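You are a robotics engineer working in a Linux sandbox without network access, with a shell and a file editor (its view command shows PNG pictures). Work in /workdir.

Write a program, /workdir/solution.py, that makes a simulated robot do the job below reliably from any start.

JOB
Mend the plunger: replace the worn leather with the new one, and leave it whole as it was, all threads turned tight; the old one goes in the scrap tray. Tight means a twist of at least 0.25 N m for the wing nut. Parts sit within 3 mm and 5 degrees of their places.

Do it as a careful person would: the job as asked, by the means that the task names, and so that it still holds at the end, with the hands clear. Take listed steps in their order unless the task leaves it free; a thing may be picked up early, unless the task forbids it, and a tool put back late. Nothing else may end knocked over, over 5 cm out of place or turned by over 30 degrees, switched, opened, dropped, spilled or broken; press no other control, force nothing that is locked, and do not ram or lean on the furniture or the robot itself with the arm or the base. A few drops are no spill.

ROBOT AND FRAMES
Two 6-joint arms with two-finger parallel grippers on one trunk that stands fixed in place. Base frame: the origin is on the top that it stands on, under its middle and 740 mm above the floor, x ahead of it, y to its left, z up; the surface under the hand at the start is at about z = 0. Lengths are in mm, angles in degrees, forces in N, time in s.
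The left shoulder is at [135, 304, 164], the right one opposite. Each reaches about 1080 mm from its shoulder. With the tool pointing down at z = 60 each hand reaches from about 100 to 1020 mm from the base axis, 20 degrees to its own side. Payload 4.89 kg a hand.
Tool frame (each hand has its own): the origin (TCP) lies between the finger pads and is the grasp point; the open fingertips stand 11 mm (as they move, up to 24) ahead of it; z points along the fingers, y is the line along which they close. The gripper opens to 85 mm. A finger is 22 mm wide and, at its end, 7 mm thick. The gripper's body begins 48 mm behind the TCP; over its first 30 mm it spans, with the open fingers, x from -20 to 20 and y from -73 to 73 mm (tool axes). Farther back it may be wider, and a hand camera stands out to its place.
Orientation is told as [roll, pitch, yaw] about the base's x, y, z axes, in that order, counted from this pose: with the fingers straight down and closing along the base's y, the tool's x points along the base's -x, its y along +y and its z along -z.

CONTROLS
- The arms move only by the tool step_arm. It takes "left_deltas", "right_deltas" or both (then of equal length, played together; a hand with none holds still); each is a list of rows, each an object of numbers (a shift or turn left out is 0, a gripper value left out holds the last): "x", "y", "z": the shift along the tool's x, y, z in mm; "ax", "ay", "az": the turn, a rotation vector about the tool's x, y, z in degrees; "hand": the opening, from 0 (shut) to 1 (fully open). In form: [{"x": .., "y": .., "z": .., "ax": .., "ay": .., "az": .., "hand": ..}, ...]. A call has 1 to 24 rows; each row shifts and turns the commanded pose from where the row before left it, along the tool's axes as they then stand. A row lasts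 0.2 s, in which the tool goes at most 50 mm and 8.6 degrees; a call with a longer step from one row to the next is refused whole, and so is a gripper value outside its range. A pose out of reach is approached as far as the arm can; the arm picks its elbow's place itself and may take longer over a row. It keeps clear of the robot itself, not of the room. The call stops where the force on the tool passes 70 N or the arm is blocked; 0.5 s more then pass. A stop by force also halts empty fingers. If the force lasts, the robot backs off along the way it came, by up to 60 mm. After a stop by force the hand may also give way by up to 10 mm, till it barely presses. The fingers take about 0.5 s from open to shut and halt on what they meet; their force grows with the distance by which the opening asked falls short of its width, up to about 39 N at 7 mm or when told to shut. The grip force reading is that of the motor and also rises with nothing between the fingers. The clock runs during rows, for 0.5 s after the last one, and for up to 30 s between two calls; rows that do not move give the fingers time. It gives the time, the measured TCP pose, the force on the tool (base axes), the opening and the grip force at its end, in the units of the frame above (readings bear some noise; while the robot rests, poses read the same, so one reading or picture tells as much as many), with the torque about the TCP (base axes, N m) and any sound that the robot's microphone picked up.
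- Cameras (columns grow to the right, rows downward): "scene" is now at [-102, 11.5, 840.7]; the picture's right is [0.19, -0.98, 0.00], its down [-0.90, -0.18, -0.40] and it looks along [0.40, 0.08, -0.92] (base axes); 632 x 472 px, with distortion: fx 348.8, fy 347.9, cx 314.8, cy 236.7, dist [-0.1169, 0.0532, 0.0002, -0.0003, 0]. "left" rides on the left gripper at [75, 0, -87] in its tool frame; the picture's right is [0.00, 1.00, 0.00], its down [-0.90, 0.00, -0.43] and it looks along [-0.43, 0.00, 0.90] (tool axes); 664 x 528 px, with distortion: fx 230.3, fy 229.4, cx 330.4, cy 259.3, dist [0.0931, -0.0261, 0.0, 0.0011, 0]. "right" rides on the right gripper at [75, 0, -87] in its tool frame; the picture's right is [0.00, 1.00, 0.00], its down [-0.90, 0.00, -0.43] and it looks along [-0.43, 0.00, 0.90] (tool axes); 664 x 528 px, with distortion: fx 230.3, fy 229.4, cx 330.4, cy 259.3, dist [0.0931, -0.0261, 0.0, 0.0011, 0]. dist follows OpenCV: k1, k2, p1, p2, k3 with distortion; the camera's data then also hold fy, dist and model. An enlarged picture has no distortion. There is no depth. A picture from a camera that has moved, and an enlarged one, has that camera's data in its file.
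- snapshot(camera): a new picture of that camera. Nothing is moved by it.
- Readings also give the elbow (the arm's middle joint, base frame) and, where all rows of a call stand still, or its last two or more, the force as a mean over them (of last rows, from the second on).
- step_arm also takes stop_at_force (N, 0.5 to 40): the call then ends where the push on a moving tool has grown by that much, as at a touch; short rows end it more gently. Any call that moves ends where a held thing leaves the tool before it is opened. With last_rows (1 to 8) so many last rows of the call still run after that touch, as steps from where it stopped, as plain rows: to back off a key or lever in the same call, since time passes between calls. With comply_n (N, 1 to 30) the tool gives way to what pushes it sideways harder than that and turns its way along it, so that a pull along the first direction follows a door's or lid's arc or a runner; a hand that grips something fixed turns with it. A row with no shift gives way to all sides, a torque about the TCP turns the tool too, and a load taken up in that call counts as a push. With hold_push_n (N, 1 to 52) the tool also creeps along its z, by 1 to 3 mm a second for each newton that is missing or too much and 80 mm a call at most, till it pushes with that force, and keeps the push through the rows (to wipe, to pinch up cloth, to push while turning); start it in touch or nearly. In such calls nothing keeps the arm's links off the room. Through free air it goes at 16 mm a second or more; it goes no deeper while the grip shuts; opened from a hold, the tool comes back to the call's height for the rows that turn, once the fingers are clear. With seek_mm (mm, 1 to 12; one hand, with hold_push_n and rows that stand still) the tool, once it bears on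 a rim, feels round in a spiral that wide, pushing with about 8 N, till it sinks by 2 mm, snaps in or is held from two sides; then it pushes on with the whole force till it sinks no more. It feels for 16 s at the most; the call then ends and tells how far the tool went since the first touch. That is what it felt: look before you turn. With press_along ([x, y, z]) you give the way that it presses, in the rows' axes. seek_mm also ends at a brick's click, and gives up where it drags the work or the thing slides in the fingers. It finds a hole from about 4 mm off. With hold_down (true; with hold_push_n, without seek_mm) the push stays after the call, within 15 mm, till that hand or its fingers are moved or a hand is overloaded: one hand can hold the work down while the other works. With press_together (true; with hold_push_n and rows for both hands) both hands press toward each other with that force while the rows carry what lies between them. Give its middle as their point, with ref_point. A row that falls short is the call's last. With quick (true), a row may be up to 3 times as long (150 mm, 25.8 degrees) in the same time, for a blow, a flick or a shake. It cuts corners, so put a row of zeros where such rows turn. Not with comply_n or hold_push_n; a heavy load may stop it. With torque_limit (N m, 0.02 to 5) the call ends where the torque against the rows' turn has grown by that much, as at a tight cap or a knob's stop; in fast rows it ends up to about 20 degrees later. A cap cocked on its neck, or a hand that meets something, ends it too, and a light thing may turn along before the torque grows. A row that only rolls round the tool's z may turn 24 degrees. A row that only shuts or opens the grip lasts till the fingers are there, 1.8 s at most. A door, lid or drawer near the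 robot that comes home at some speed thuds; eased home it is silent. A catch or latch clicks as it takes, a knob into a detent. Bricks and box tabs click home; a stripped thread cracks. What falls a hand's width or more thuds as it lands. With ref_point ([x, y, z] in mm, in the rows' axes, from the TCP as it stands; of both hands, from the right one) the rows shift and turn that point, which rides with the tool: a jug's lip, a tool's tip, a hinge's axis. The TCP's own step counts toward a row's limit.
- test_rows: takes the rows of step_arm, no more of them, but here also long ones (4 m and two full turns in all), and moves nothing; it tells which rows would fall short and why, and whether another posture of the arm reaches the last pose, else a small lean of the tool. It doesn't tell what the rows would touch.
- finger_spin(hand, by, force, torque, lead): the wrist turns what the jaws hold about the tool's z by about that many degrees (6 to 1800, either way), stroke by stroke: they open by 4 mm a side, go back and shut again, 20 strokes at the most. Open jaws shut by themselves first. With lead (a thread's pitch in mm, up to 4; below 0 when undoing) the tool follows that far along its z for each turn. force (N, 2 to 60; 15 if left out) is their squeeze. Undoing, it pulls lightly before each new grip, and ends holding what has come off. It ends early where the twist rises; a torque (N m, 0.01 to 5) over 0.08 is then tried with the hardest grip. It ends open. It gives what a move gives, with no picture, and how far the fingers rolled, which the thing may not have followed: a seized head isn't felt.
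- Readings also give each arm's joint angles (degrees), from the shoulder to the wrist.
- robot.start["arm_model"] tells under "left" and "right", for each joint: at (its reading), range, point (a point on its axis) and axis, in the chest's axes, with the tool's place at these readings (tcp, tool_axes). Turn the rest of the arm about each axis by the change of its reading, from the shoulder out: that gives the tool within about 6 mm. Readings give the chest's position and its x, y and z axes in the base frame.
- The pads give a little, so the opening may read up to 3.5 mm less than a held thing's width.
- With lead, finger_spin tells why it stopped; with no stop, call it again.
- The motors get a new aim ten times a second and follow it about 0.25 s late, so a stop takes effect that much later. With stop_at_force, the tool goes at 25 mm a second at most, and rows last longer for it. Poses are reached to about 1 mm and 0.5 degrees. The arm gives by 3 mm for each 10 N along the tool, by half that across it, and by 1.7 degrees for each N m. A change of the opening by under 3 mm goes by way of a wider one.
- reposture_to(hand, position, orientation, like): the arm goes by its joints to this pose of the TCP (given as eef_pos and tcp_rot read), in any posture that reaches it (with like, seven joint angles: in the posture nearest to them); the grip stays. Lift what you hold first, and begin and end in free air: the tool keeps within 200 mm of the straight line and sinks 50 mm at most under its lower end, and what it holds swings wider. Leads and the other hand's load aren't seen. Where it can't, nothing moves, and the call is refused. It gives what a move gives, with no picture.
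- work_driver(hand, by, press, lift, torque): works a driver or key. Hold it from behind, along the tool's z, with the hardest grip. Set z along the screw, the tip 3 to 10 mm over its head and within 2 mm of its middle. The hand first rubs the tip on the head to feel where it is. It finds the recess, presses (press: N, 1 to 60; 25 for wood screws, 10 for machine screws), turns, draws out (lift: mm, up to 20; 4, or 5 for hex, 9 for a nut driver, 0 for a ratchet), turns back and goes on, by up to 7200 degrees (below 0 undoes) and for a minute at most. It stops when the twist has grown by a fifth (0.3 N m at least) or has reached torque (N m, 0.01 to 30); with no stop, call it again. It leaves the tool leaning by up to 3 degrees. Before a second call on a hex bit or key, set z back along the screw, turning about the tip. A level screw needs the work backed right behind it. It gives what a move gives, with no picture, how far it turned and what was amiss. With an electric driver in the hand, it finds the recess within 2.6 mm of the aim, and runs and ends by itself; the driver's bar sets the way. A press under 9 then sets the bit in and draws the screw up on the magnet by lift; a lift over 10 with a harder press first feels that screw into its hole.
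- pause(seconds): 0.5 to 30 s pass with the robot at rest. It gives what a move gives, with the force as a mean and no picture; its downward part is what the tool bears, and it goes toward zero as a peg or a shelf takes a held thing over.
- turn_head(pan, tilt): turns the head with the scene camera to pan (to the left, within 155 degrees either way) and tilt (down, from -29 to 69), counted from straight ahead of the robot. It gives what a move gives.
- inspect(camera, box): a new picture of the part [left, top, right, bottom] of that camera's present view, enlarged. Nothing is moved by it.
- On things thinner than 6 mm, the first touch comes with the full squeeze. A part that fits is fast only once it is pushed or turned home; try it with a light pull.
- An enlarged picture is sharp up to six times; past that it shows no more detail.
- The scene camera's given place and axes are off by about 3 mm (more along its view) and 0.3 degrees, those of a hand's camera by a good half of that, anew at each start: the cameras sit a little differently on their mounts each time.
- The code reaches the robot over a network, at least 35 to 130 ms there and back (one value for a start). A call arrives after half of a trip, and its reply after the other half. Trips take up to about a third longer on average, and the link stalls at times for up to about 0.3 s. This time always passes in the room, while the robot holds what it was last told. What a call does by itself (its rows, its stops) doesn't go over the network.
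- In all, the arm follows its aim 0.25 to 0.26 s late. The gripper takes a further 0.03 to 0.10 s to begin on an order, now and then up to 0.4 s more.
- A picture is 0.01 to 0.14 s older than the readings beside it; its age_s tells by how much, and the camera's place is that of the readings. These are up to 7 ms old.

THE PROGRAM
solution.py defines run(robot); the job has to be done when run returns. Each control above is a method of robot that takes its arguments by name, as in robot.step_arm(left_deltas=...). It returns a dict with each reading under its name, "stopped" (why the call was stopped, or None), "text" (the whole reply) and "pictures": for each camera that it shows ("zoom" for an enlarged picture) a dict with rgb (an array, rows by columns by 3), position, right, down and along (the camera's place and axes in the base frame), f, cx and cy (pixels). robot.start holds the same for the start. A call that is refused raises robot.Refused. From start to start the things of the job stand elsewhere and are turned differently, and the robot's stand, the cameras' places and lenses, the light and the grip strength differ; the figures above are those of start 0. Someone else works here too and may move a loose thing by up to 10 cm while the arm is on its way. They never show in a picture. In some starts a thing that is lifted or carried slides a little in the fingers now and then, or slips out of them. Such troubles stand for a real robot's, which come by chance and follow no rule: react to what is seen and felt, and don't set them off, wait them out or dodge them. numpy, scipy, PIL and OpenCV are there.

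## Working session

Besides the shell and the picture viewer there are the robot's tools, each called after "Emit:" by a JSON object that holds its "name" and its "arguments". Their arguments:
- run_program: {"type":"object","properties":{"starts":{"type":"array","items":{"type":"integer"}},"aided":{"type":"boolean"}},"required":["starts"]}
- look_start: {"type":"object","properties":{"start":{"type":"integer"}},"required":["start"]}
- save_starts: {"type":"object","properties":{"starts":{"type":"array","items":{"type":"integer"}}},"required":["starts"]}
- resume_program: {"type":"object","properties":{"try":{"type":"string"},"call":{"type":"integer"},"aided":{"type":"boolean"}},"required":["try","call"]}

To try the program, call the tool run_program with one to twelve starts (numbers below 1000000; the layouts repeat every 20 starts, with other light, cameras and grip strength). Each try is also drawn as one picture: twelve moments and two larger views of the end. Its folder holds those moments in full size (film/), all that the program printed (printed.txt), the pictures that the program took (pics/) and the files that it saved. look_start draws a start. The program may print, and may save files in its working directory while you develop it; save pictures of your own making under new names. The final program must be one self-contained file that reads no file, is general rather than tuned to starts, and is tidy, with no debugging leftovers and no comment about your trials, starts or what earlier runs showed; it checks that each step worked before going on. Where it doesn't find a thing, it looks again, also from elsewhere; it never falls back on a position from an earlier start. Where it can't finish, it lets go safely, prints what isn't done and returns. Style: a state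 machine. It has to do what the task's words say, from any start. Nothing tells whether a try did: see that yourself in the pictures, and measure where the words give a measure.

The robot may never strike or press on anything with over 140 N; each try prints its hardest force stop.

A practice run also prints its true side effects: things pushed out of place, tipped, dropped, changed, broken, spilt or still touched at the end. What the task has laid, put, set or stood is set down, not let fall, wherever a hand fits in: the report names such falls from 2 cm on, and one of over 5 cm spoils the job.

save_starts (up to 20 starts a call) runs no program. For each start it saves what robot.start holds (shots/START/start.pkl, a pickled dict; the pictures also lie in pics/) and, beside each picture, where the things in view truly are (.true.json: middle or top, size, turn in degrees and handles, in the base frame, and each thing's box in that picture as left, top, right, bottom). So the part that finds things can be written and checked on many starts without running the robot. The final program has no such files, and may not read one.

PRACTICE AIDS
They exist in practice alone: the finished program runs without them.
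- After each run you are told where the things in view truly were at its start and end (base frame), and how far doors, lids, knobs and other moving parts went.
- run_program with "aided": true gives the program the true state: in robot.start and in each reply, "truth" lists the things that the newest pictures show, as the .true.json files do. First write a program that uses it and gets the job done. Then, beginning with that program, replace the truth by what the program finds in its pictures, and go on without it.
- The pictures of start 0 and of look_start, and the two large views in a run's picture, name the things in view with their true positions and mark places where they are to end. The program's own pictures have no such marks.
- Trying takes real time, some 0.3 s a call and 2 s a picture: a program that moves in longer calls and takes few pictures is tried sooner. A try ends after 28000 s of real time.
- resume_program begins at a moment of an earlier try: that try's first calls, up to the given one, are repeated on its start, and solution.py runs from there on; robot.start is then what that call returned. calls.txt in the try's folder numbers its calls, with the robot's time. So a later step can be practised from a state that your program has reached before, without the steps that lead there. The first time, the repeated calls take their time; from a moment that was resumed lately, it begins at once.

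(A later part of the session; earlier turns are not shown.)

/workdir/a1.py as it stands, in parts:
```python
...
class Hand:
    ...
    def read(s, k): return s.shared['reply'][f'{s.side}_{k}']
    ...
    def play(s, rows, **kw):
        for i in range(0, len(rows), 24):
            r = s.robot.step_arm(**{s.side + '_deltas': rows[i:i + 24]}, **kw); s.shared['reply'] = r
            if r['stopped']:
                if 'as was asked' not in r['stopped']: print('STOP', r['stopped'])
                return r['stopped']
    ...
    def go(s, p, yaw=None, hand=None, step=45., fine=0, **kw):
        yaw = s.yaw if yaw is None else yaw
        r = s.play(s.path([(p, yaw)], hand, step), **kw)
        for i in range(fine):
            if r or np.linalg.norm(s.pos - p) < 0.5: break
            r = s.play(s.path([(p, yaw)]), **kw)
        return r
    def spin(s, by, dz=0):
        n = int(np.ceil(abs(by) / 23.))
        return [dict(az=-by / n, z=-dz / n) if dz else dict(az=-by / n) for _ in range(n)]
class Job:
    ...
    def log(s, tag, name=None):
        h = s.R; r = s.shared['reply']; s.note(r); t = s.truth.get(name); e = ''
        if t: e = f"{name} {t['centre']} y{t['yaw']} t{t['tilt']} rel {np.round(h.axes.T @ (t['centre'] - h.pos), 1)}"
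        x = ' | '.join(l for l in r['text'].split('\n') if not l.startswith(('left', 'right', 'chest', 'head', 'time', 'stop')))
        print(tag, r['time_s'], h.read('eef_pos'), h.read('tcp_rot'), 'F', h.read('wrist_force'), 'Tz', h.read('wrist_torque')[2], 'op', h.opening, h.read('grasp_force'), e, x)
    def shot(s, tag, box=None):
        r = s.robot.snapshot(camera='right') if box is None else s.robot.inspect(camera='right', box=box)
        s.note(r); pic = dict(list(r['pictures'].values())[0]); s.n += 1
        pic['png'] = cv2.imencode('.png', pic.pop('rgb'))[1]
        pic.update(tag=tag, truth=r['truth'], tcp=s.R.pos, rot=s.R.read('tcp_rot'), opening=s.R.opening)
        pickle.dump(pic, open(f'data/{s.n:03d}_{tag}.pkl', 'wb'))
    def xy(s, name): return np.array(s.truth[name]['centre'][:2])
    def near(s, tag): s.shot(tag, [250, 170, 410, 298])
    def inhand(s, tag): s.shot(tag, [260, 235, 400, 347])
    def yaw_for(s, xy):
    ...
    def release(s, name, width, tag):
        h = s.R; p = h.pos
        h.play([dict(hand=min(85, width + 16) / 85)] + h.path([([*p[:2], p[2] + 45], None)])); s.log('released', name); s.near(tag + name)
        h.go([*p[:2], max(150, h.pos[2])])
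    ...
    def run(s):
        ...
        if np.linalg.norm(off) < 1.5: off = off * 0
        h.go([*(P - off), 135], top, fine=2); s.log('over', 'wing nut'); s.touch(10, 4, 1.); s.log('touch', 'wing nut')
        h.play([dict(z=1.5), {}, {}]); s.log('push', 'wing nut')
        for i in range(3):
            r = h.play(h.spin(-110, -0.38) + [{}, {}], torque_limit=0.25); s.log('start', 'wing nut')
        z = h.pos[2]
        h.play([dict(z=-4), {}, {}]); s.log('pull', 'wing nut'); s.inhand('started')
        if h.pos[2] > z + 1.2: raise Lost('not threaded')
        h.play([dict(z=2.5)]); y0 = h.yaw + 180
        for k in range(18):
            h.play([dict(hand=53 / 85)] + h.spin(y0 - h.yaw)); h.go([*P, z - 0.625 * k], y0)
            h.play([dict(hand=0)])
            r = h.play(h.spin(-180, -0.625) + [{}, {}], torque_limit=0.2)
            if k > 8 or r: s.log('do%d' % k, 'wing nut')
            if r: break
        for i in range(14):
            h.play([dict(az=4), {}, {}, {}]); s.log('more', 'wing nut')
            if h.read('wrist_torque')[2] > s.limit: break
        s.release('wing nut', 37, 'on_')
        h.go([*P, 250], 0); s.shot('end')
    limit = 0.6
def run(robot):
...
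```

Emit:
{"name": "run_program", "arguments": {"starts": [0,6], "aided": true}}

```text
start 0: the program ran to its end; ended at 318 s after 216 calls; force stops 0; side effects: none; picture: runs/010_start0/film.png
truly, at the start (base frame, mm): new leather middle [317.0, 287.0, 8.0], turned -13.0 degrees; follower middle [300.0, 150.0, 81.0], turned -90.0 degrees; wing nut middle [300.0, 150.0, 105.0], turned -90.0 degrees; worn leather middle [300.0, 150.0, 72.0], turned -90.0 degrees; scrap tray top [265.0, -115.0, 4.0], turned -115.0 degrees; pump barrel middle [662.0, 580.0, 140.0], turned -55.0 degrees; leaflet middle [552.0, 155.0, 133.0], turned -87.0 degrees; scrap tray middle [265.0, -115.0, 11.0], turned -115.0 degrees
truly, at the end (base frame, mm): new leather middle [300.0, 150.0, 72.0], turned 82.0 degrees; follower middle [300.0, 150.0, 81.0], turned -92.0 degrees; wing nut middle [300.0, 150.0, 105.0], turned 162.0 degrees; worn leather middle [266.0, -114.0, 12.0], turned -79.0 degrees; scrap tray top [265.0, -115.0, 4.0], turned -115.0 degrees; leaflet middle [552.0, 155.0, 133.0], turned -87.0 degrees; scrap tray middle [265.0, -115.0, 11.0], turned -115.0 degrees; woven grip middle [110.0, -170.0, 28.0], turned -77.0 degrees
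is now the measured one
do10 295.0 [299.6, 150.1, 120.6] [-0.1, 0.1, 11.9] F [-0.7, 0.4, -0.3] Tz -0.07 op 17.1 38.9 wing nut [300.0, 150.0, 105.0] y-176.0 t0 rel [-0.4 -0.2 15.6] 
more 296.4 [299.6, 150.1, 120.6] [-0.1, 0.1, 8.3] F [-0.9, -0.5, 1.0] Tz 0.11 op 17.1 38.8 wing nut [300.0, 150.0, 105.0] y-180.0 t0 rel [-0.4 -0.1 15.6] 
more 297.8 [299.6, 150.1, 120.6] [-0.1, 0.1, 4.3] F [1.5, 0.9, 0.3] Tz 0.1 op 17.1 39.0 wing nut [300.0, 150.0, 105.0] y176.0 t0 rel [-0.4 -0.1 15.6] 
more 299.1 [299.6, 150.1, 120.6] [-0.1, 0.1, 0.5] F [0.7, 1.0, -0.5] Tz 0.12 op 17.1 39.0 wing nut [300.0, 150.0, 105.0] y172.0 t0 rel [-0.4 -0.1 15.6] 
more 300.5 [299.6, 150.2, 120.6] [-0.2, 0.1, -3.5] F [0.5, 0.2, 0.5] Tz 0.14 op 17.1 38.4 wing nut [300.0, 150.0, 105.0] y172.0 t0 rel [-0.4 -0.1 15.6] 
more 301.9 [299.6, 150.2, 120.6] [-0.1, 0.1, -7.6] F [-0.8, -0.5, 1.0] Tz 0.13 op 17.1 38.7 wing nut [300.0, 150.0, 105.0] y171.0 t0 rel [-0.5 -0.1 15.6] 
more 303.2 [299.5, 150.3, 120.5] [-0.2, 0.1, -11.7] F [-0.1, 0.0, 0.0] Tz 0.1 op 17.1 38.9 wing nut [300.0, 150.0, 105.0] y171.0 t0 rel [-0.6 -0.1 15.5] 
more 304.6 [299.4, 150.4, 120.5] [-0.3, 0.1, -15.7] F [0.1, 0.6, 0.3] Tz 0.02 op 17.1 38.8 wing nut [300.0, 150.0, 105.0] y171.0 t0 rel [-0.7 -0.1 15.5] 
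more 305.9 [299.4, 150.4, 120.5] [-0.2, 0.1, -19.7] F [0.8, 1.5, -0.1] Tz 0.01 op 17.1 38.4 wing nut [300.0, 150.0, 105.0] y171.0 t0 rel [-0.7 -0.1 15.5] 
more 307.3 [299.4, 150.4, 120.5] [-0.2, 0.2, -23.7] F [-0.1, 0.9, -0.5] Tz 0.0 op 16.5 38.5 wing nut [300.0, 150.0, 105.0] y171.0 t0 rel [-0.8 -0.1 15.5] 
more 308.7 [299.5, 150.4, 120.5] [-0.2, 0.2, -27.7] F [0.4, 0.8, -0.5] Tz -0.02 op 15.8 39.1 wing nut [300.0, 150.0, 105.0] y171.0 t0 rel [-0.7 -0.1 15.5] 
more 310.0 [299.4, 150.5, 120.5] [-0.2, 0.2, -31.7] F [0.4, 1.3, 0.0] Tz 0.09 op 15.6 38.9 wing nut [300.0, 150.0, 105.0] y171.0 t0 rel [-0.8 -0.1 15.5] 
more 311.4 [299.6, 150.3, 120.5] [0.1, 0.3, -35.4] F [-0.3, 3.2, 0.3] Tz 0.13 op 16.0 39.0 wing nut [300.0, 150.0, 105.0] y169.0 t0 rel [-0.6 -0.  15.5] 
more 312.8 [299.7, 150.3, 120.5] [0.0, 0.3, -39.5] F [0.3, 3.0, -0.1] Tz 0.16 op 16.0 38.3 wing nut [300.0, 150.0, 105.0] y166.0 t0 rel [-0.5 -0.  15.5] 
more 314.1 [299.7, 150.5, 120.5] [-0.1, 0.0, -43.4] F [-1.2, 0.2, 0.4] Tz 0.17 op 16.0 39.2 wing nut [300.0, 150.0, 105.0] y162.0 t0 rel [-0.6 -0.1 15.5] 
released 315.3 [299.9, 150.3, 166.6] [-0.1, 0.0, -43.9] F [-0.9, -0.3, -0.5] Tz -0.01 op 53.1 0.1 wing nut [300.0, 150.0, 105.0] y162.0 t0 rel [-0.3 -0.  61.6]

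start 6: the program ran to its end; ended at 317 s after 213 calls; force stops 0; side effects: none; picture: runs/010_start6/film.png
truly, at the start (base frame, mm): new leather middle [243.0, 346.0, 8.0], turned -78.0 degrees; follower middle [300.0, 100.0, 81.0], turned -90.0 degrees; wing nut middle [300.0, 100.0, 105.0], turned -90.0 degrees; worn leather middle [300.0, 100.0, 72.0], turned -90.0 degrees; scrap tray top [291.0, -105.0, 4.0], turned -115.0 degrees; leaflet middle [515.0, 122.0, 133.0], turned -90.0 degrees; pump barrel middle [662.0, 530.0, 140.0], turned -55.0 degrees; scrap tray middle [291.0, -105.0, 11.0], turned -115.0 degrees
truly, at the end (base frame, mm): new leather middle [300.0, 100.0, 72.0], turned -81.0 degrees; follower middle [300.0, 100.0, 81.0], turned -94.0 degrees; wing nut middle [300.0, 100.0, 105.0], turned 116.0 degrees; worn leather middle [290.0, -103.0, 12.0], turned -89.0 degrees; scrap tray top [291.0, -105.0, 4.0], turned -115.0 degrees; leaflet middle [515.0, 122.0, 133.0], turned -90.0 degrees; scrap tray middle [291.0, -105.0, 11.0], turned -115.0 degrees; woven grip middle [110.0, -220.0, 28.0], turned -77.0 degrees
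0, 105.0] y-119.0 t0 rel [ 0.8 -0.  15.8] 
STOP stopped in row 7 (right hand): the torque grew by the amount asked; the commanded pose is now the measured one
do10 294.3 [299.6, 100.4, 120.2] [-0.4, -0.3, -42.5] F [0.4, 0.2, -0.7] Tz -0.12 op 16.3 34.3 wing nut [300.0, 100.0, 105.0] y158.0 t0 rel [-0.5  0.1 15.2] 
more 295.6 [299.6, 100.5, 120.2] [-0.4, -0.3, -46.2] F [0.5, 0.9, 0.7] Tz 0.17 op 15.5 34.8 wing nut [300.0, 100.0, 105.0] y158.0 t0 rel [-0.6  0.  15.2] 
more 297.0 [299.7, 100.4, 120.2] [-0.3, -0.3, -50.1] F [1.5, -1.2, 0.8] Tz 0.14 op 16.3 34.7 wing nut [300.0, 100.0, 105.0] y156.0 t0 rel [-0.4  0.1 15.2] 
more 298.4 [299.7, 100.4, 120.2] [-0.3, -0.5, -53.7] F [4.3, -2.0, -0.3] Tz 0.22 op 16.3 35.6 wing nut [300.0, 100.0, 105.0] y153.0 t0 rel [-0.4  0.1 15.2] 
more 299.7 [299.7, 100.3, 120.2] [-0.2, -0.5, -57.7] F [3.1, 0.6, -0.4] Tz 0.25 op 16.3 34.3 wing nut [300.0, 100.0, 105.0] y149.0 t0 rel [-0.3  0.1 15.2] 
more 301.1 [299.7, 100.3, 120.2] [-0.3, -0.4, -62.0] F [-0.1, -1.0, 2.7] Tz 0.23 op 16.3 34.2 wing nut [300.0, 100.0, 105.0] y145.0 t0 rel [-0.3  0.2 15.2] 
more 302.4 [299.7, 100.2, 120.2] [-0.1, -0.4, -65.5] F [2.9, 0.1, 0.3] Tz 0.3 op 16.3 34.5 wing nut [300.0, 100.0, 105.0] y142.0 t0 rel [-0.2  0.2 15.2] 
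more 303.8 [299.8, 100.2, 120.2] [-0.1, -0.4, -69.7] F [0.7, 0.9, 0.0] Tz 0.34 op 16.3 34.5 wing nut [300.0, 100.0, 105.0] y138.0 t0 rel [-0.2  0.1 15.2] 
more 305.1 [299.8, 100.2, 120.2] [-0.2, -0.4, -73.6] F [-0.3, 0.7, 0.3] Tz 0.37 op 16.4 34.6 wing nut [300.0, 100.0, 105.0] y135.0 t0 rel [-0.1  0.2 15.2] 
more 306.5 [299.8, 100.2, 120.2] [-0.1, -0.3, -77.4] F [-0.3, 0.1, 0.6] Tz 0.5 op 16.4 34.2 wing nut [300.0, 100.0, 105.0] y131.0 t0 rel [-0.2  0.2 15.2] 
more 307.8 [299.8, 100.1, 120.1] [0.1, -0.3, -81.5] F [3.6, -0.4, -0.8] Tz 0.38 op 16.4 34.4 wing nut [300.0, 100.0, 105.0] y128.0 t0 rel [-0.   0.2 15.1] 
more 309.2 [299.8, 100.1, 120.1] [0.2, -0.3, -85.6] F [4.0, 0.0, 0.5] Tz 0.42 op 16.4 35.0 wing nut [300.0, 100.0, 105.0] y124.0 t0 rel [-0.   0.1 15.1] 
more 310.6 [299.9, 100.2, 120.1] [-0.1, -0.4, -89.4] F [4.1, -0.5, -1.3] Tz 0.45 op 16.4 34.3 wing nut [300.0, 100.0, 105.0] y120.0 t0 rel [-0.1  0.1 15.1] 
more 311.9 [299.9, 100.1, 120.1] [0.0, -0.4, -93.2] F [1.0, -0.7, -0.4] Tz 0.66 op 16.7 34.7 wing nut [300.0, 100.0, 105.0] y116.0 t0 rel [ 0.   0.1 15.1] 
released 313.1 [298.0, 101.0, 164.6] [0.1, -0.4, -94.2] F [0.1, -0.4, -0.8] Tz -0.03 op 53.5 0.0 wing nut [300.0, 100.0, 105.0] y116.0 t0 rel [-0.4  2.  59.6]
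```

```bash
cd /workdir; ls runs; R=$(ls -d runs/* | tail -2 | head -1); cut -c1-200 $R/printed.txt
```

```text
002_start1
003_start0
004_start0
005_start0
006_start0
007_start0
008_start0
009_start0
010_start0
010_start6
left [-242.9  723.7  430.7] [-153.1, -10.3, 0.0, 87.0, 77.1, 90.0, -82.7] [130.1, 392.4, 584.5]
undo0 26.5 [299.8, 149.6, 121.7] [0.0, -0.1, 90.2] F [0.0, 0.8, -6.3] Tz -0.01 op 17.0 38.7 wing nut [300.0, 150.0, 106.0] y90.0 t0 rel [-0.4 -0.2 15.7] 
undo11 102.9 [300.0, 149.6, 129.4] [-0.1, 0.3, 90.2] F [-2.2, -4.0, -3.4] Tz -0.05 op 16.8 38.8 wing nut [300.0, 150.0, 113.0] y-91.0 t0 rel [-0.5  0.  16.4] 
undo12 109.8 [299.7, 150.1, 131.2] [-0.3, 0.0, 90.1] F [-0.4, -0.9, 0.2] Tz -0.01 op 16.6 39.3 wing nut [300.0, 150.0, 115.0] y89.0 t1 rel [ 0.1 -0.2 16.2] 
spots [300. 150.] [190. 150.] [355.  55.]
carry 113.2 [190.1, 149.4, 152.4] [-0.2, 0.1, 0.0] F [0.2, -0.6, -0.2] Tz -0.01 op 16.6 39.1 wing nut [190.0, 150.0, 136.0] y-1.0 t1 rel [ 0.1  0.7 16.4] 
carry 114.5 [190.3, 150.5, 36.7] [0.2, -0.1, 0.0] F [-0.1, 0.0, 0.1] Tz 0.0 op 16.6 38.4 wing nut [190.0, 151.0, 20.0] y-1.0 t0 rel [ 0.3  0.4 16.7] 
down 116.4 [190.4, 150.6, 27.5] [0.1, -0.1, 0.0] F [-0.3, -0.5, 0.0] Tz 0.04 op 16.6 38.8 wing nut [190.0, 151.0, 11.0] y-1.0 t0 rel [ 0.4  0.4 16.5] 
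released 117.5 [189.6, 149.7, 72.9] [0.2, -0.1, 0.0] F [-0.2, -0.1, 0.6] Tz -0.04 op 32.9 0.0 wing nut [190.0, 151.0, 11.0] y-1.0 t0 rel [-0.3  1.1 61.9] 
grip 123.1 [299.7, 150.1, 105.8] [0.1, 0.2, 0.0] F [-0.7, 0.7, 1.0] Tz -0.03 op 26.9 38.6 follower [300.0, 150.0, 81.0] y-90.0 t0 rel [-0.4 -0.1 24.8] 
carry 127.5 [355.1, 54.6, 150.5] [0.0, 0.1, 120.1] F [-0.2, 0.6, -1.3] Tz 0.02 op 26.9 38.7 follower [355.0, 55.0, 126.0] y30.0 t0 rel [-0.4 -0.1 24.5] 
carry 128.8 [354.9, 55.4, 48.4] [0.1, 0.1, 120.0] F [0.7, -0.1, -1.2] Tz -0.02 op 26.9 39.0 follower [355.0, 55.0, 24.0] y30.0 t0 rel [ 0.4  0.1 24.4] 
down 130.9 [355.2, 55.4, 37.6] [0.1, 0.2, 120.0] F [-0.7, 0.4, 0.9] Tz 0.0 op 26.9 38.6 follower [355.0, 56.0, 13.0] y30.0 t0 rel [-0.7 -0.2 24.6] 
released 132.1 [354.6, 55.0, 82.9] [-0.2, -0.4, 120.0] F [-0.5, -0.7, -0.4] Tz 0.01 op 42.1 0.1 follower [355.0, 56.0, 13.0] y30.0 t0 rel [-0.2 -0.6 69.9] 
grip 139.6 [299.9, 150.3, 85.1] [0.1, 0.1, 0.0] F [-0.7, -0.1, -0.4] Tz 0.03 op 56.1 38.7 worn leather [300.0, 150.0, 72.0] y-90.0 t0 rel [-0.1 -0.3 13.1] 
carry 142.1 [264.4, -115.4, 199.9] [0.1, 0.0, 0.0] F [0.4, 0.2, -0.7] Tz 0.02 op 54.6 35.1 worn leather [265.0, -115.0, 189.0] y-80.0 t0 rel [-0.6  0.4 10.9] 
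carry 143.3 [266.2, -115.2, 152.2] [0.1, 0.0, 0.0] F [-0.3, -0.8, -0.3] Tz 0.02 op 54.6 35.3 worn leather [266.0, -115.0, 141.0] y-80.0 t0 rel [ 0.2  0.2 11.2] 
carry 144.6 [266.1, -114.4, 33.8] [0.1, 0.0, 0.1] F [0.0, -0.3, -0.7] Tz 0.03 op 54.6 34.4 worn leather [266.0, -114.0, 25.0] y-79.0 t0 rel [0.1 0.4 8.8] 
down 146.6 [266.0, -114.3, 24.3] [0.1, 0.0, 0.1] F [1.0, -0.3, 0.5] Tz -0.03 op 54.6 35.0 worn leather [266.0, -114.0, 16.0] y-79.0 t0 rel [-0.   0.3  8.3] 
released 147.7 [265.5, -114.9, 69.3] [0.2, -0.1, 0.1] F [-0.8, -0.1, -0.3] Tz -0.01 op 72.7 0.1 worn leather [266.0, -114.0, 12.0] y-79.0 t0 rel [-0.4  0.7 57.3] 
grip 158.0 [317.0, 286.2, 21.8] [-0.2, -0.2, -97.4] F [-0.2, -0.1, 1.0] Tz 0.03 op 55.5 38.6 new leather [317.0, 286.0, 8.0] y-13.0 t0 rel [-0.2  0.1 13.8] 
carry 161.8 [300.9, 149.7, 152.4] [0.2, -0.2, 0.0] F [-0.8, -0.4, -0.1] Tz 0.01 op 55.5 38.5 new leather [301.0, 150.0, 139.0] y84.0 t0 rel [-0.1  0.3 13.4] 
over 164.2 [300.3, 150.1, 148.6] [0.1, 0.3, -0.1] F [0.3, 1.0, 0.2] Tz -0.01 op 55.5 38.4 new leather [300.0, 150.0, 135.0] y84.0 t1 rel [ 0.2 -0.1 13.6] 
seated 169.3 [300.1, 150.8, 86.0] [0.1, 0.3, -0.1] F [-0.3, -0.2, 0.1] Tz 0.01 op 55.5 38.6 new leather [300.0, 151.0, 72.0] y84.0 t0 rel [ 0.   0.2 14. ] 
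released 170.5 [299.6, 150.0, 131.0] [0.2, -0.2, -0.1] F [0.6, -1.0, 0.3] Tz -0.03 op 72.2 0.0 new leather [300.0, 151.0, 72.0] y84.0 t0 rel [-0.2  0.8 59. ] 
grip 179.9 [354.7, 55.7, 37.4] [0.2, 0.0, 120.1] F [-0.1, -0.3, 0.3] Tz -0.04 op 26.7 38.9 follower [355.0, 55.0, 13.0] y30.0 t0 rel [ 0.8  0.  24.4] 
carry 184.6 [300.6, 149.6, 151.7] [-0.1, -0.2, 0.0] F [0.6, 1.1, -1.7] Tz -0.02 op 26.7 38.6 follower [300.0, 150.0, 127.0] y-90.0 t0 rel [ 0.7  0.4 24.7] 
over 186.2 [300.0, 149.8, 147.7] [-0.2, 0.3, 0.1] F [0.0, 0.9, -1.1] Tz 0.02 op 26.7 38.7 follower [299.0, 150.0, 124.0] y-90.0 t0 rel [ 0.9  0.3 23.7] 
seated 189.9 [299.8, 150.1, 105.7] [-0.1, 0.2, 0.1] F [-0.6, -0.6, 0.2] Tz 0.01 op 26.7 38.8 follower [300.0, 150.0, 81.0] y-90.0 t0 rel [-0.3 -0.1 24.7] 
released 191.1 [299.7, 150.7, 151.5] [0.2, 0.0, 0.1] F [0.8, -1.0, 0.1] Tz 0.01 op 41.9 0.0 follower [300.0, 150.0, 81.0] y-90.0 t0 rel [-0.3 -0.9 70.5] 
grip 198.3 [189.8, 150.6, 26.7] [0.1, -0.4, -1.0] F [0.6, 0.7, 0.1] Tz 0.04 op 16.8 38.9 wing nut [190.0, 151.0, 11.0] y-1.0 t1 rel [-0.1  0.4 15.7] 
carry 200.1 [300.4, 148.4, 151.6] [-0.1, 0.2, -0.9] F [-0.1, 0.1, 0.2] Tz 0.0 op 16.8 38.5 wing nut [300.0, 148.0, 136.0] y-1.0 t1 rel [ 0.3 -0.4 15.6] 
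over 205.2 [299.2, 150.6, 133.9] [-0.1, -0.2, -137.3] F [0.2, 0.8, 0.4] Tz -0.01 op 16.8 38.6 wing nut [299.0, 151.0, 119.0] y-138.0 t0 rel [ 0.2 -0.4 14.9] 
touch 207.2 [300.0, 149.8, 128.6] [-0.1, 0.0, -137.4] F [0.0, 0.0, 0.2] Tz -0.04 op 16.8 38.4 wing nut [300.0, 150.0, 113.0] y-138.0 t0 rel [ 0.1 -0.1 15.6] 
push 208.3 [300.0, 149.9, 128.5] [-0.1, -0.1, -137.4] F [-0.3, -4.0, 2.7] Tz 0.0 op 16.8 38.1 wing nut [300.0, 150.0, 113.0] y-138.0 t0 rel [ 0.1 -0.  15.5] 
start 210.3 [299.9, 150.1, 128.2] [-0.2, 0.0, 112.6] F [3.6, 0.8, 1.8] Tz 0.01 op 16.8 39.0 wing nut [300.0, 150.0, 113.0] y112.0 t0 rel [ 0.1 -0.  15.2] 
start 212.2 [300.3, 150.0, 127.7] [0.2, -0.4, 2.9] F [1.9, -0.5, 3.9] Tz 0.02 op 16.8 38.1 wing nut [300.0, 150.0, 112.0] y3.0 t0 rel [ 0.4 -0.  15.7] 
start 214.2 [300.0, 150.0, 127.3] [0.3, 0.1, -107.4] F [2.6, -3.3, 4.2] Tz 0.02 op 16.8 38.1 wing nut [300.0, 150.0, 112.0] y-107.0 t0 rel [-0.  -0.1 15.3] 
pull 215.4 [300.0, 150.0, 127.3] [0.3, 0.1, -107.4] F [4.3, -1.4, -4.5] Tz 0.04 op 16.8 38.7 wing nut [300.0, 150.0, 112.0] y-107.0 t0 rel [-0.  -0.1 15.3] 
do9 288.9 [300.0, 149.7, 121.9] [0.0, 0.1, -107.7] F [-1.0, -0.3, 2.8] Tz 0.06 op 17.1 38.5 wing nut [300.0, 150.0, 105.0] y-110.0 t0 rel [ 0.3 -0.1 16.9] 
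STOP stopped in row 4 (right hand): the torque grew by the amount asked; the commanded pose is now the measured one
do10 295.0 [299.6, 150.1, 120.6] [-0.1, 0.1, 11.9] F [-0.7, 0.4, -0.3] Tz -0.07 op 17.1 38.9 wing nut [300.0, 150.0, 105.0] y-176.0 t0 rel [-0.4 -0.2 15.6] 
more 296.4 [299.6, 150.1, 120.6] [-0.1, 0.1, 8.3] F [-0.9, -0.5, 1.0] Tz 0.11 op 17.1 38.8 wing nut [300.0, 150.0, 105.0] y-180.0 t0 rel [-0.4 -0.1 15.6] 
more 297.8 [299.6, 150.1, 120.6] [-0.1, 0.1, 4.3] F [1.5, 0.9, 0.3] Tz 0.1 op 17.1 39.0 wing nut [300.0, 150.0, 105.0] y176.0 t0 rel [-0.4 -0.1 15.6] 
more 299.1 [299.6, 150.1, 120.6] [-0.1, 0.1, 0.5] F [0.7, 1.0, -0.5] Tz 0.12 op 17.1 39.0 wing nut [300.0, 150.0, 105.0] y172.0 t0 rel [-0.4 -0.1 15.6] 
more 300.5 [299.6, 150.2, 120.6] [-0.2, 0.1, -3.5] F [0.5, 0.2, 0.5] Tz 0.14 op 17.1 38.4 wing nut [300.0, 150.0, 105.0] y172.0 t0 rel [-0.4 -0.1 15.6] 
more 301.9 [299.6, 150.2, 120.6] [-0.1, 0.1, -7.6] F [-0.8, -0.5, 1.0] Tz 0.13 op 17.1 38.7 wing nut [300.0, 150.0, 105.0] y171.0 t0 rel [-0.5 -0.1 15.6] 
more 303.2 [299.5, 150.3, 120.5] [-0.2, 0.1, -11.7] F [-0.1, 0.0, 0.0] Tz 0.1 op 17.1 38.9 wing nut [300.0, 150.0, 105.0] y171.0 t0 rel [-0.6 -0.1 15.5] 
more 304.6 [299.4, 150.4, 120.5] [-0.3, 0.1, -15.7] F [0.1, 0.6, 0.3] Tz 0.02 op 17.1 38.8 wing nut [300.0, 150.0, 105.0] y171.0 t0 rel [-0.7 -0.1 15.5] 
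more 305.9 [299.4, 150.4, 120.5] [-0.2, 0.1, -19.7] F [0.8, 1.5, -0.1] Tz 0.01 op 17.1 38.4 wing nut [300.0, 150.0, 105.0] y171.0 t0 rel [-0.7 -0.1 15.5] 
more 307.3 [299.4, 150.4, 120.5] [-0.2, 0.2, -23.7] F [-0.1, 0.9, -0.5] Tz 0.0 op 16.5 38.5 wing nut [300.0, 150.0, 105.0] y171.0 t0 rel [-0.8 -0.1 15.5] 
more 308.7 [299.5, 150.4, 120.5] [-0.2, 0.2, -27.7] F [0.4, 0.8, -0.5] Tz -0.02 op 15.8 39.1 wing nut [300.0, 150.0, 105.0] y171.0 t0 rel [-0.7 -0.1 15.5] 
more 310.0 [299.4, 150.5, 120.5] [-0.2, 0.2, -31.7] F [0.4, 1.3, 0.0] Tz 0.09 op 15.6 38.9 wing nut [300.0, 150.0, 105.0] y171.0 t0 rel [-0.8 -0.1 15.5] 
more 311.4 [299.6, 150.3, 120.5] [0.1, 0.3, -35.4] F [-0.3, 3.2, 0.3] Tz 0.13 op 16.0 39.0 wing nut [300.0, 150.0, 105.0] y169.0 t0 rel [-0.6 -0.  15.5] 
more 312.8 [299.7, 150.3, 120.5] [0.0, 0.3, -39.5] F [0.3, 3.0, -0.1] Tz 0.16 op 16.0 38.3 wing nut [300.0, 150.0, 105.0] y166.0 t0 rel [-0.5 -0.  15.5] 
more 314.1 [299.7, 150.5, 120.5] [-0.1, 0.0, -43.4] F [-1.2, 0.2, 0.4] Tz 0.17 op 16.0 39.2 wing nut [300.0, 150.0, 105.0] y162.0 t0 rel [-0.6 -0.1 15.5] 
released 315.3 [299.9, 150.3, 166.6] [-0.1, 0.0, -43.9] F [-0.9, -0.3, -0.5] Tz -0.01 op 53.1 0.1 wing nut [300.0, 150.0, 105.0] y162.0 t0 rel [-0.3 -0.  61.6] 
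```

```bash
cd /workdir
cat > dat.py <<'EOF'
import pickle,glob,cv2,numpy as np,os
def load(f):
    p=pickle.load(open(f,'rb'))
    if 'png' in p: p['rgb']=cv2.imdecode(p['png'],1)
    p['file']=f; p['T']={t['name']:t for t in p.get('truth',[]) if 'centre' in t}
    return p
def files(tag,run='*'): return sorted(glob.glob(f'/workdir/runs/{run}/**/[0-9][0-9][0-9]_{tag}.pkl',recursive=True))
def sheet(ims,out='/workdir/tmp/m.jpg',cols=5,w=400,labels=None):
    L=[]
    for i,im in enumerate(ims):
        if im.ndim==2: im=np.dstack([im]*3)
        h=int(w*ims[0].shape[0]/ims[0].shape[1]); im=cv2.resize(np.ascontiguousarray(im[:,:,::-1]),(w,h),interpolation=cv2.INTER_AREA)
        if labels: cv2.putText(im,labels[i],(4,h-6),0,0.45,(0,255,255),1)
        L.append(im)
    while len(L)%cols: L.append(np.zeros_like(L[0]))
    cv2.imwrite(out,np.vstack([np.hstack(L[i:i+cols]) for i in range(0,len(L),cols)]))
def lab(p):
    a=p['file'].split('/'); r=[x for x in a if '_start' in x][0]; return r.replace('_start','s')+' '+a[-1][:-4]
EOF
ls runs/010_start6 | head; python3 -c "
from dat import *
P=[load(f) for f in files('*','010_start6')]
print(len(P))
sheet([p['rgb'] for p in P],cols=7,w=285,labels=[lab(p)[6:] for p in P])"
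```

```text
calls.txt
data
film
film.png
pics
printed.txt
solution.py
37
```

View /workdir/tmp/m.jpg

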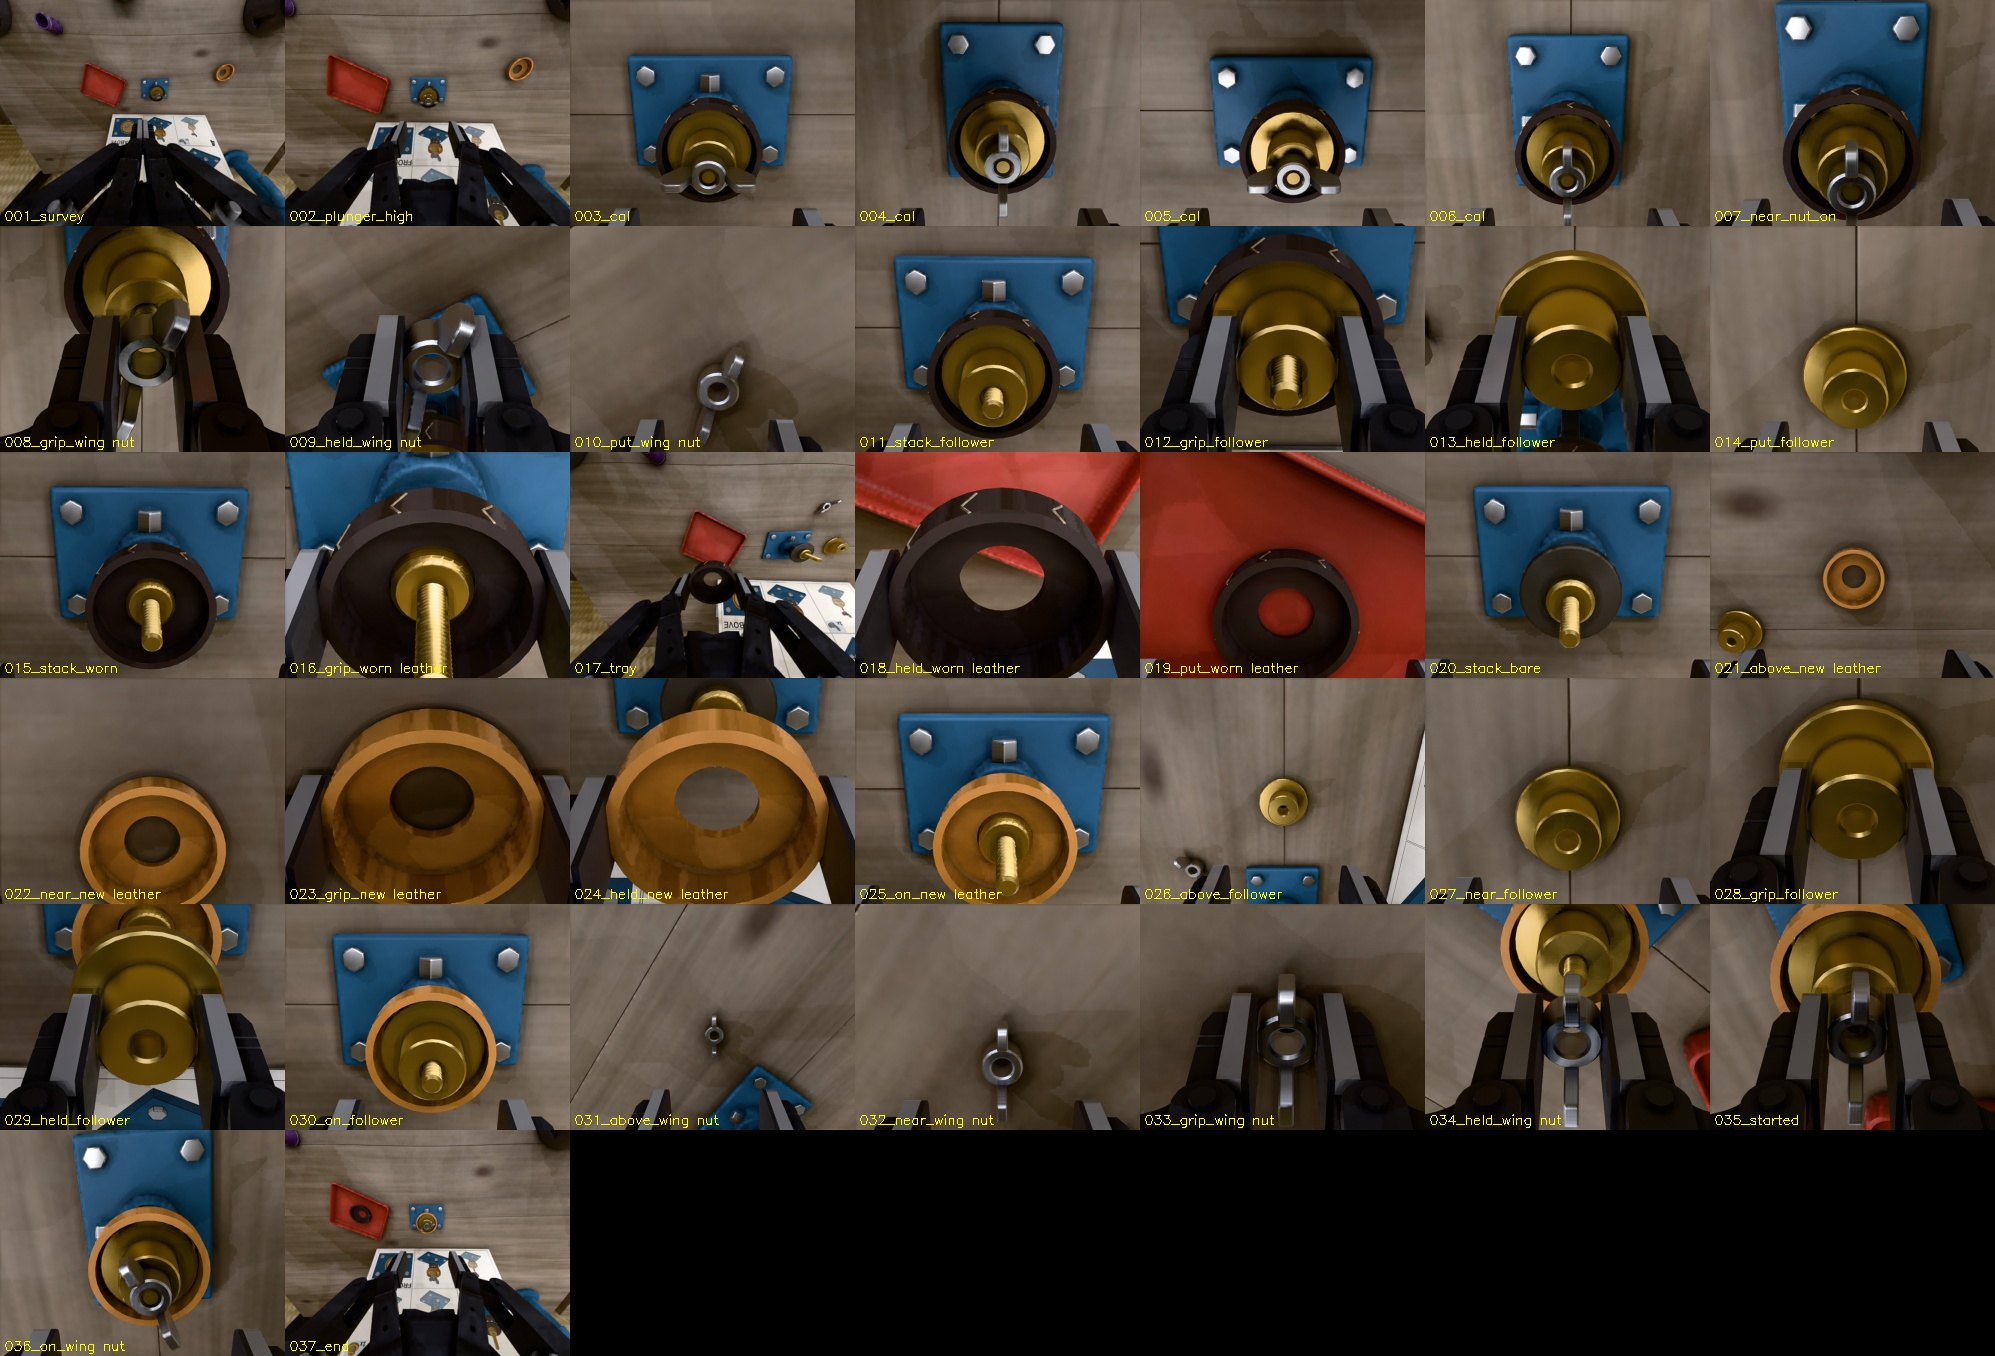

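```bash
cd /workdir; python3 - <<'EOF'
s=open('a1.py').read()
s=s.replace("s.shot(tag, [250, 170, 410, 298])","s.shot(tag, [245, 180, 415, 316])").replace("[260, 235, 400, 347]","[250, 235, 410, 363]")
a=s.index("        h.play([dict(z=2.5)]); y0"); b=s.index("        s.release('wing nut', 37")
s=s[:a]+'''        h.play([dict(z=2.5)]); zc = z
        for k in range(18):
            y0 = top + 2 - (top + 2 - h.yaw) % 180
            h.play([dict(hand=53 / 85)] + h.spin(y0 - h.yaw)); h.go([*P, zc], y0)
            h.play([dict(hand=0)]); by = top - 180 - h.yaw; zc += by / 360 * 1.25
            r = h.play(h.spin(by, by / 360 * 1.25), torque_limit=0.25)
            if k > 9 or r: s.log('do%d' % k, 'wing nut')
            if r: break
        for i in range(30):
            if h.yaw < top - 330:
                y0 = h.yaw + 200; h.play([dict(hand=53 / 85)] + h.spin(200)); h.go([*P, zc], y0); h.play([dict(hand=0)]); s.log('regrip', 'wing nut')
            h.play([dict(az=8), {}, {}, {}, {}]); s.log('more', 'wing nut')
            if h.read('wrist_torque')[2] > s.limit or h.opening > 20: break
        s.inhand('tight')
'''+s[b:]
s=s.replace("limit = 0.6","limit = 1.2")
open('a1.py','w').write(s)
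EOF
cp a1.py solution.py
```

```text
(no output)
```

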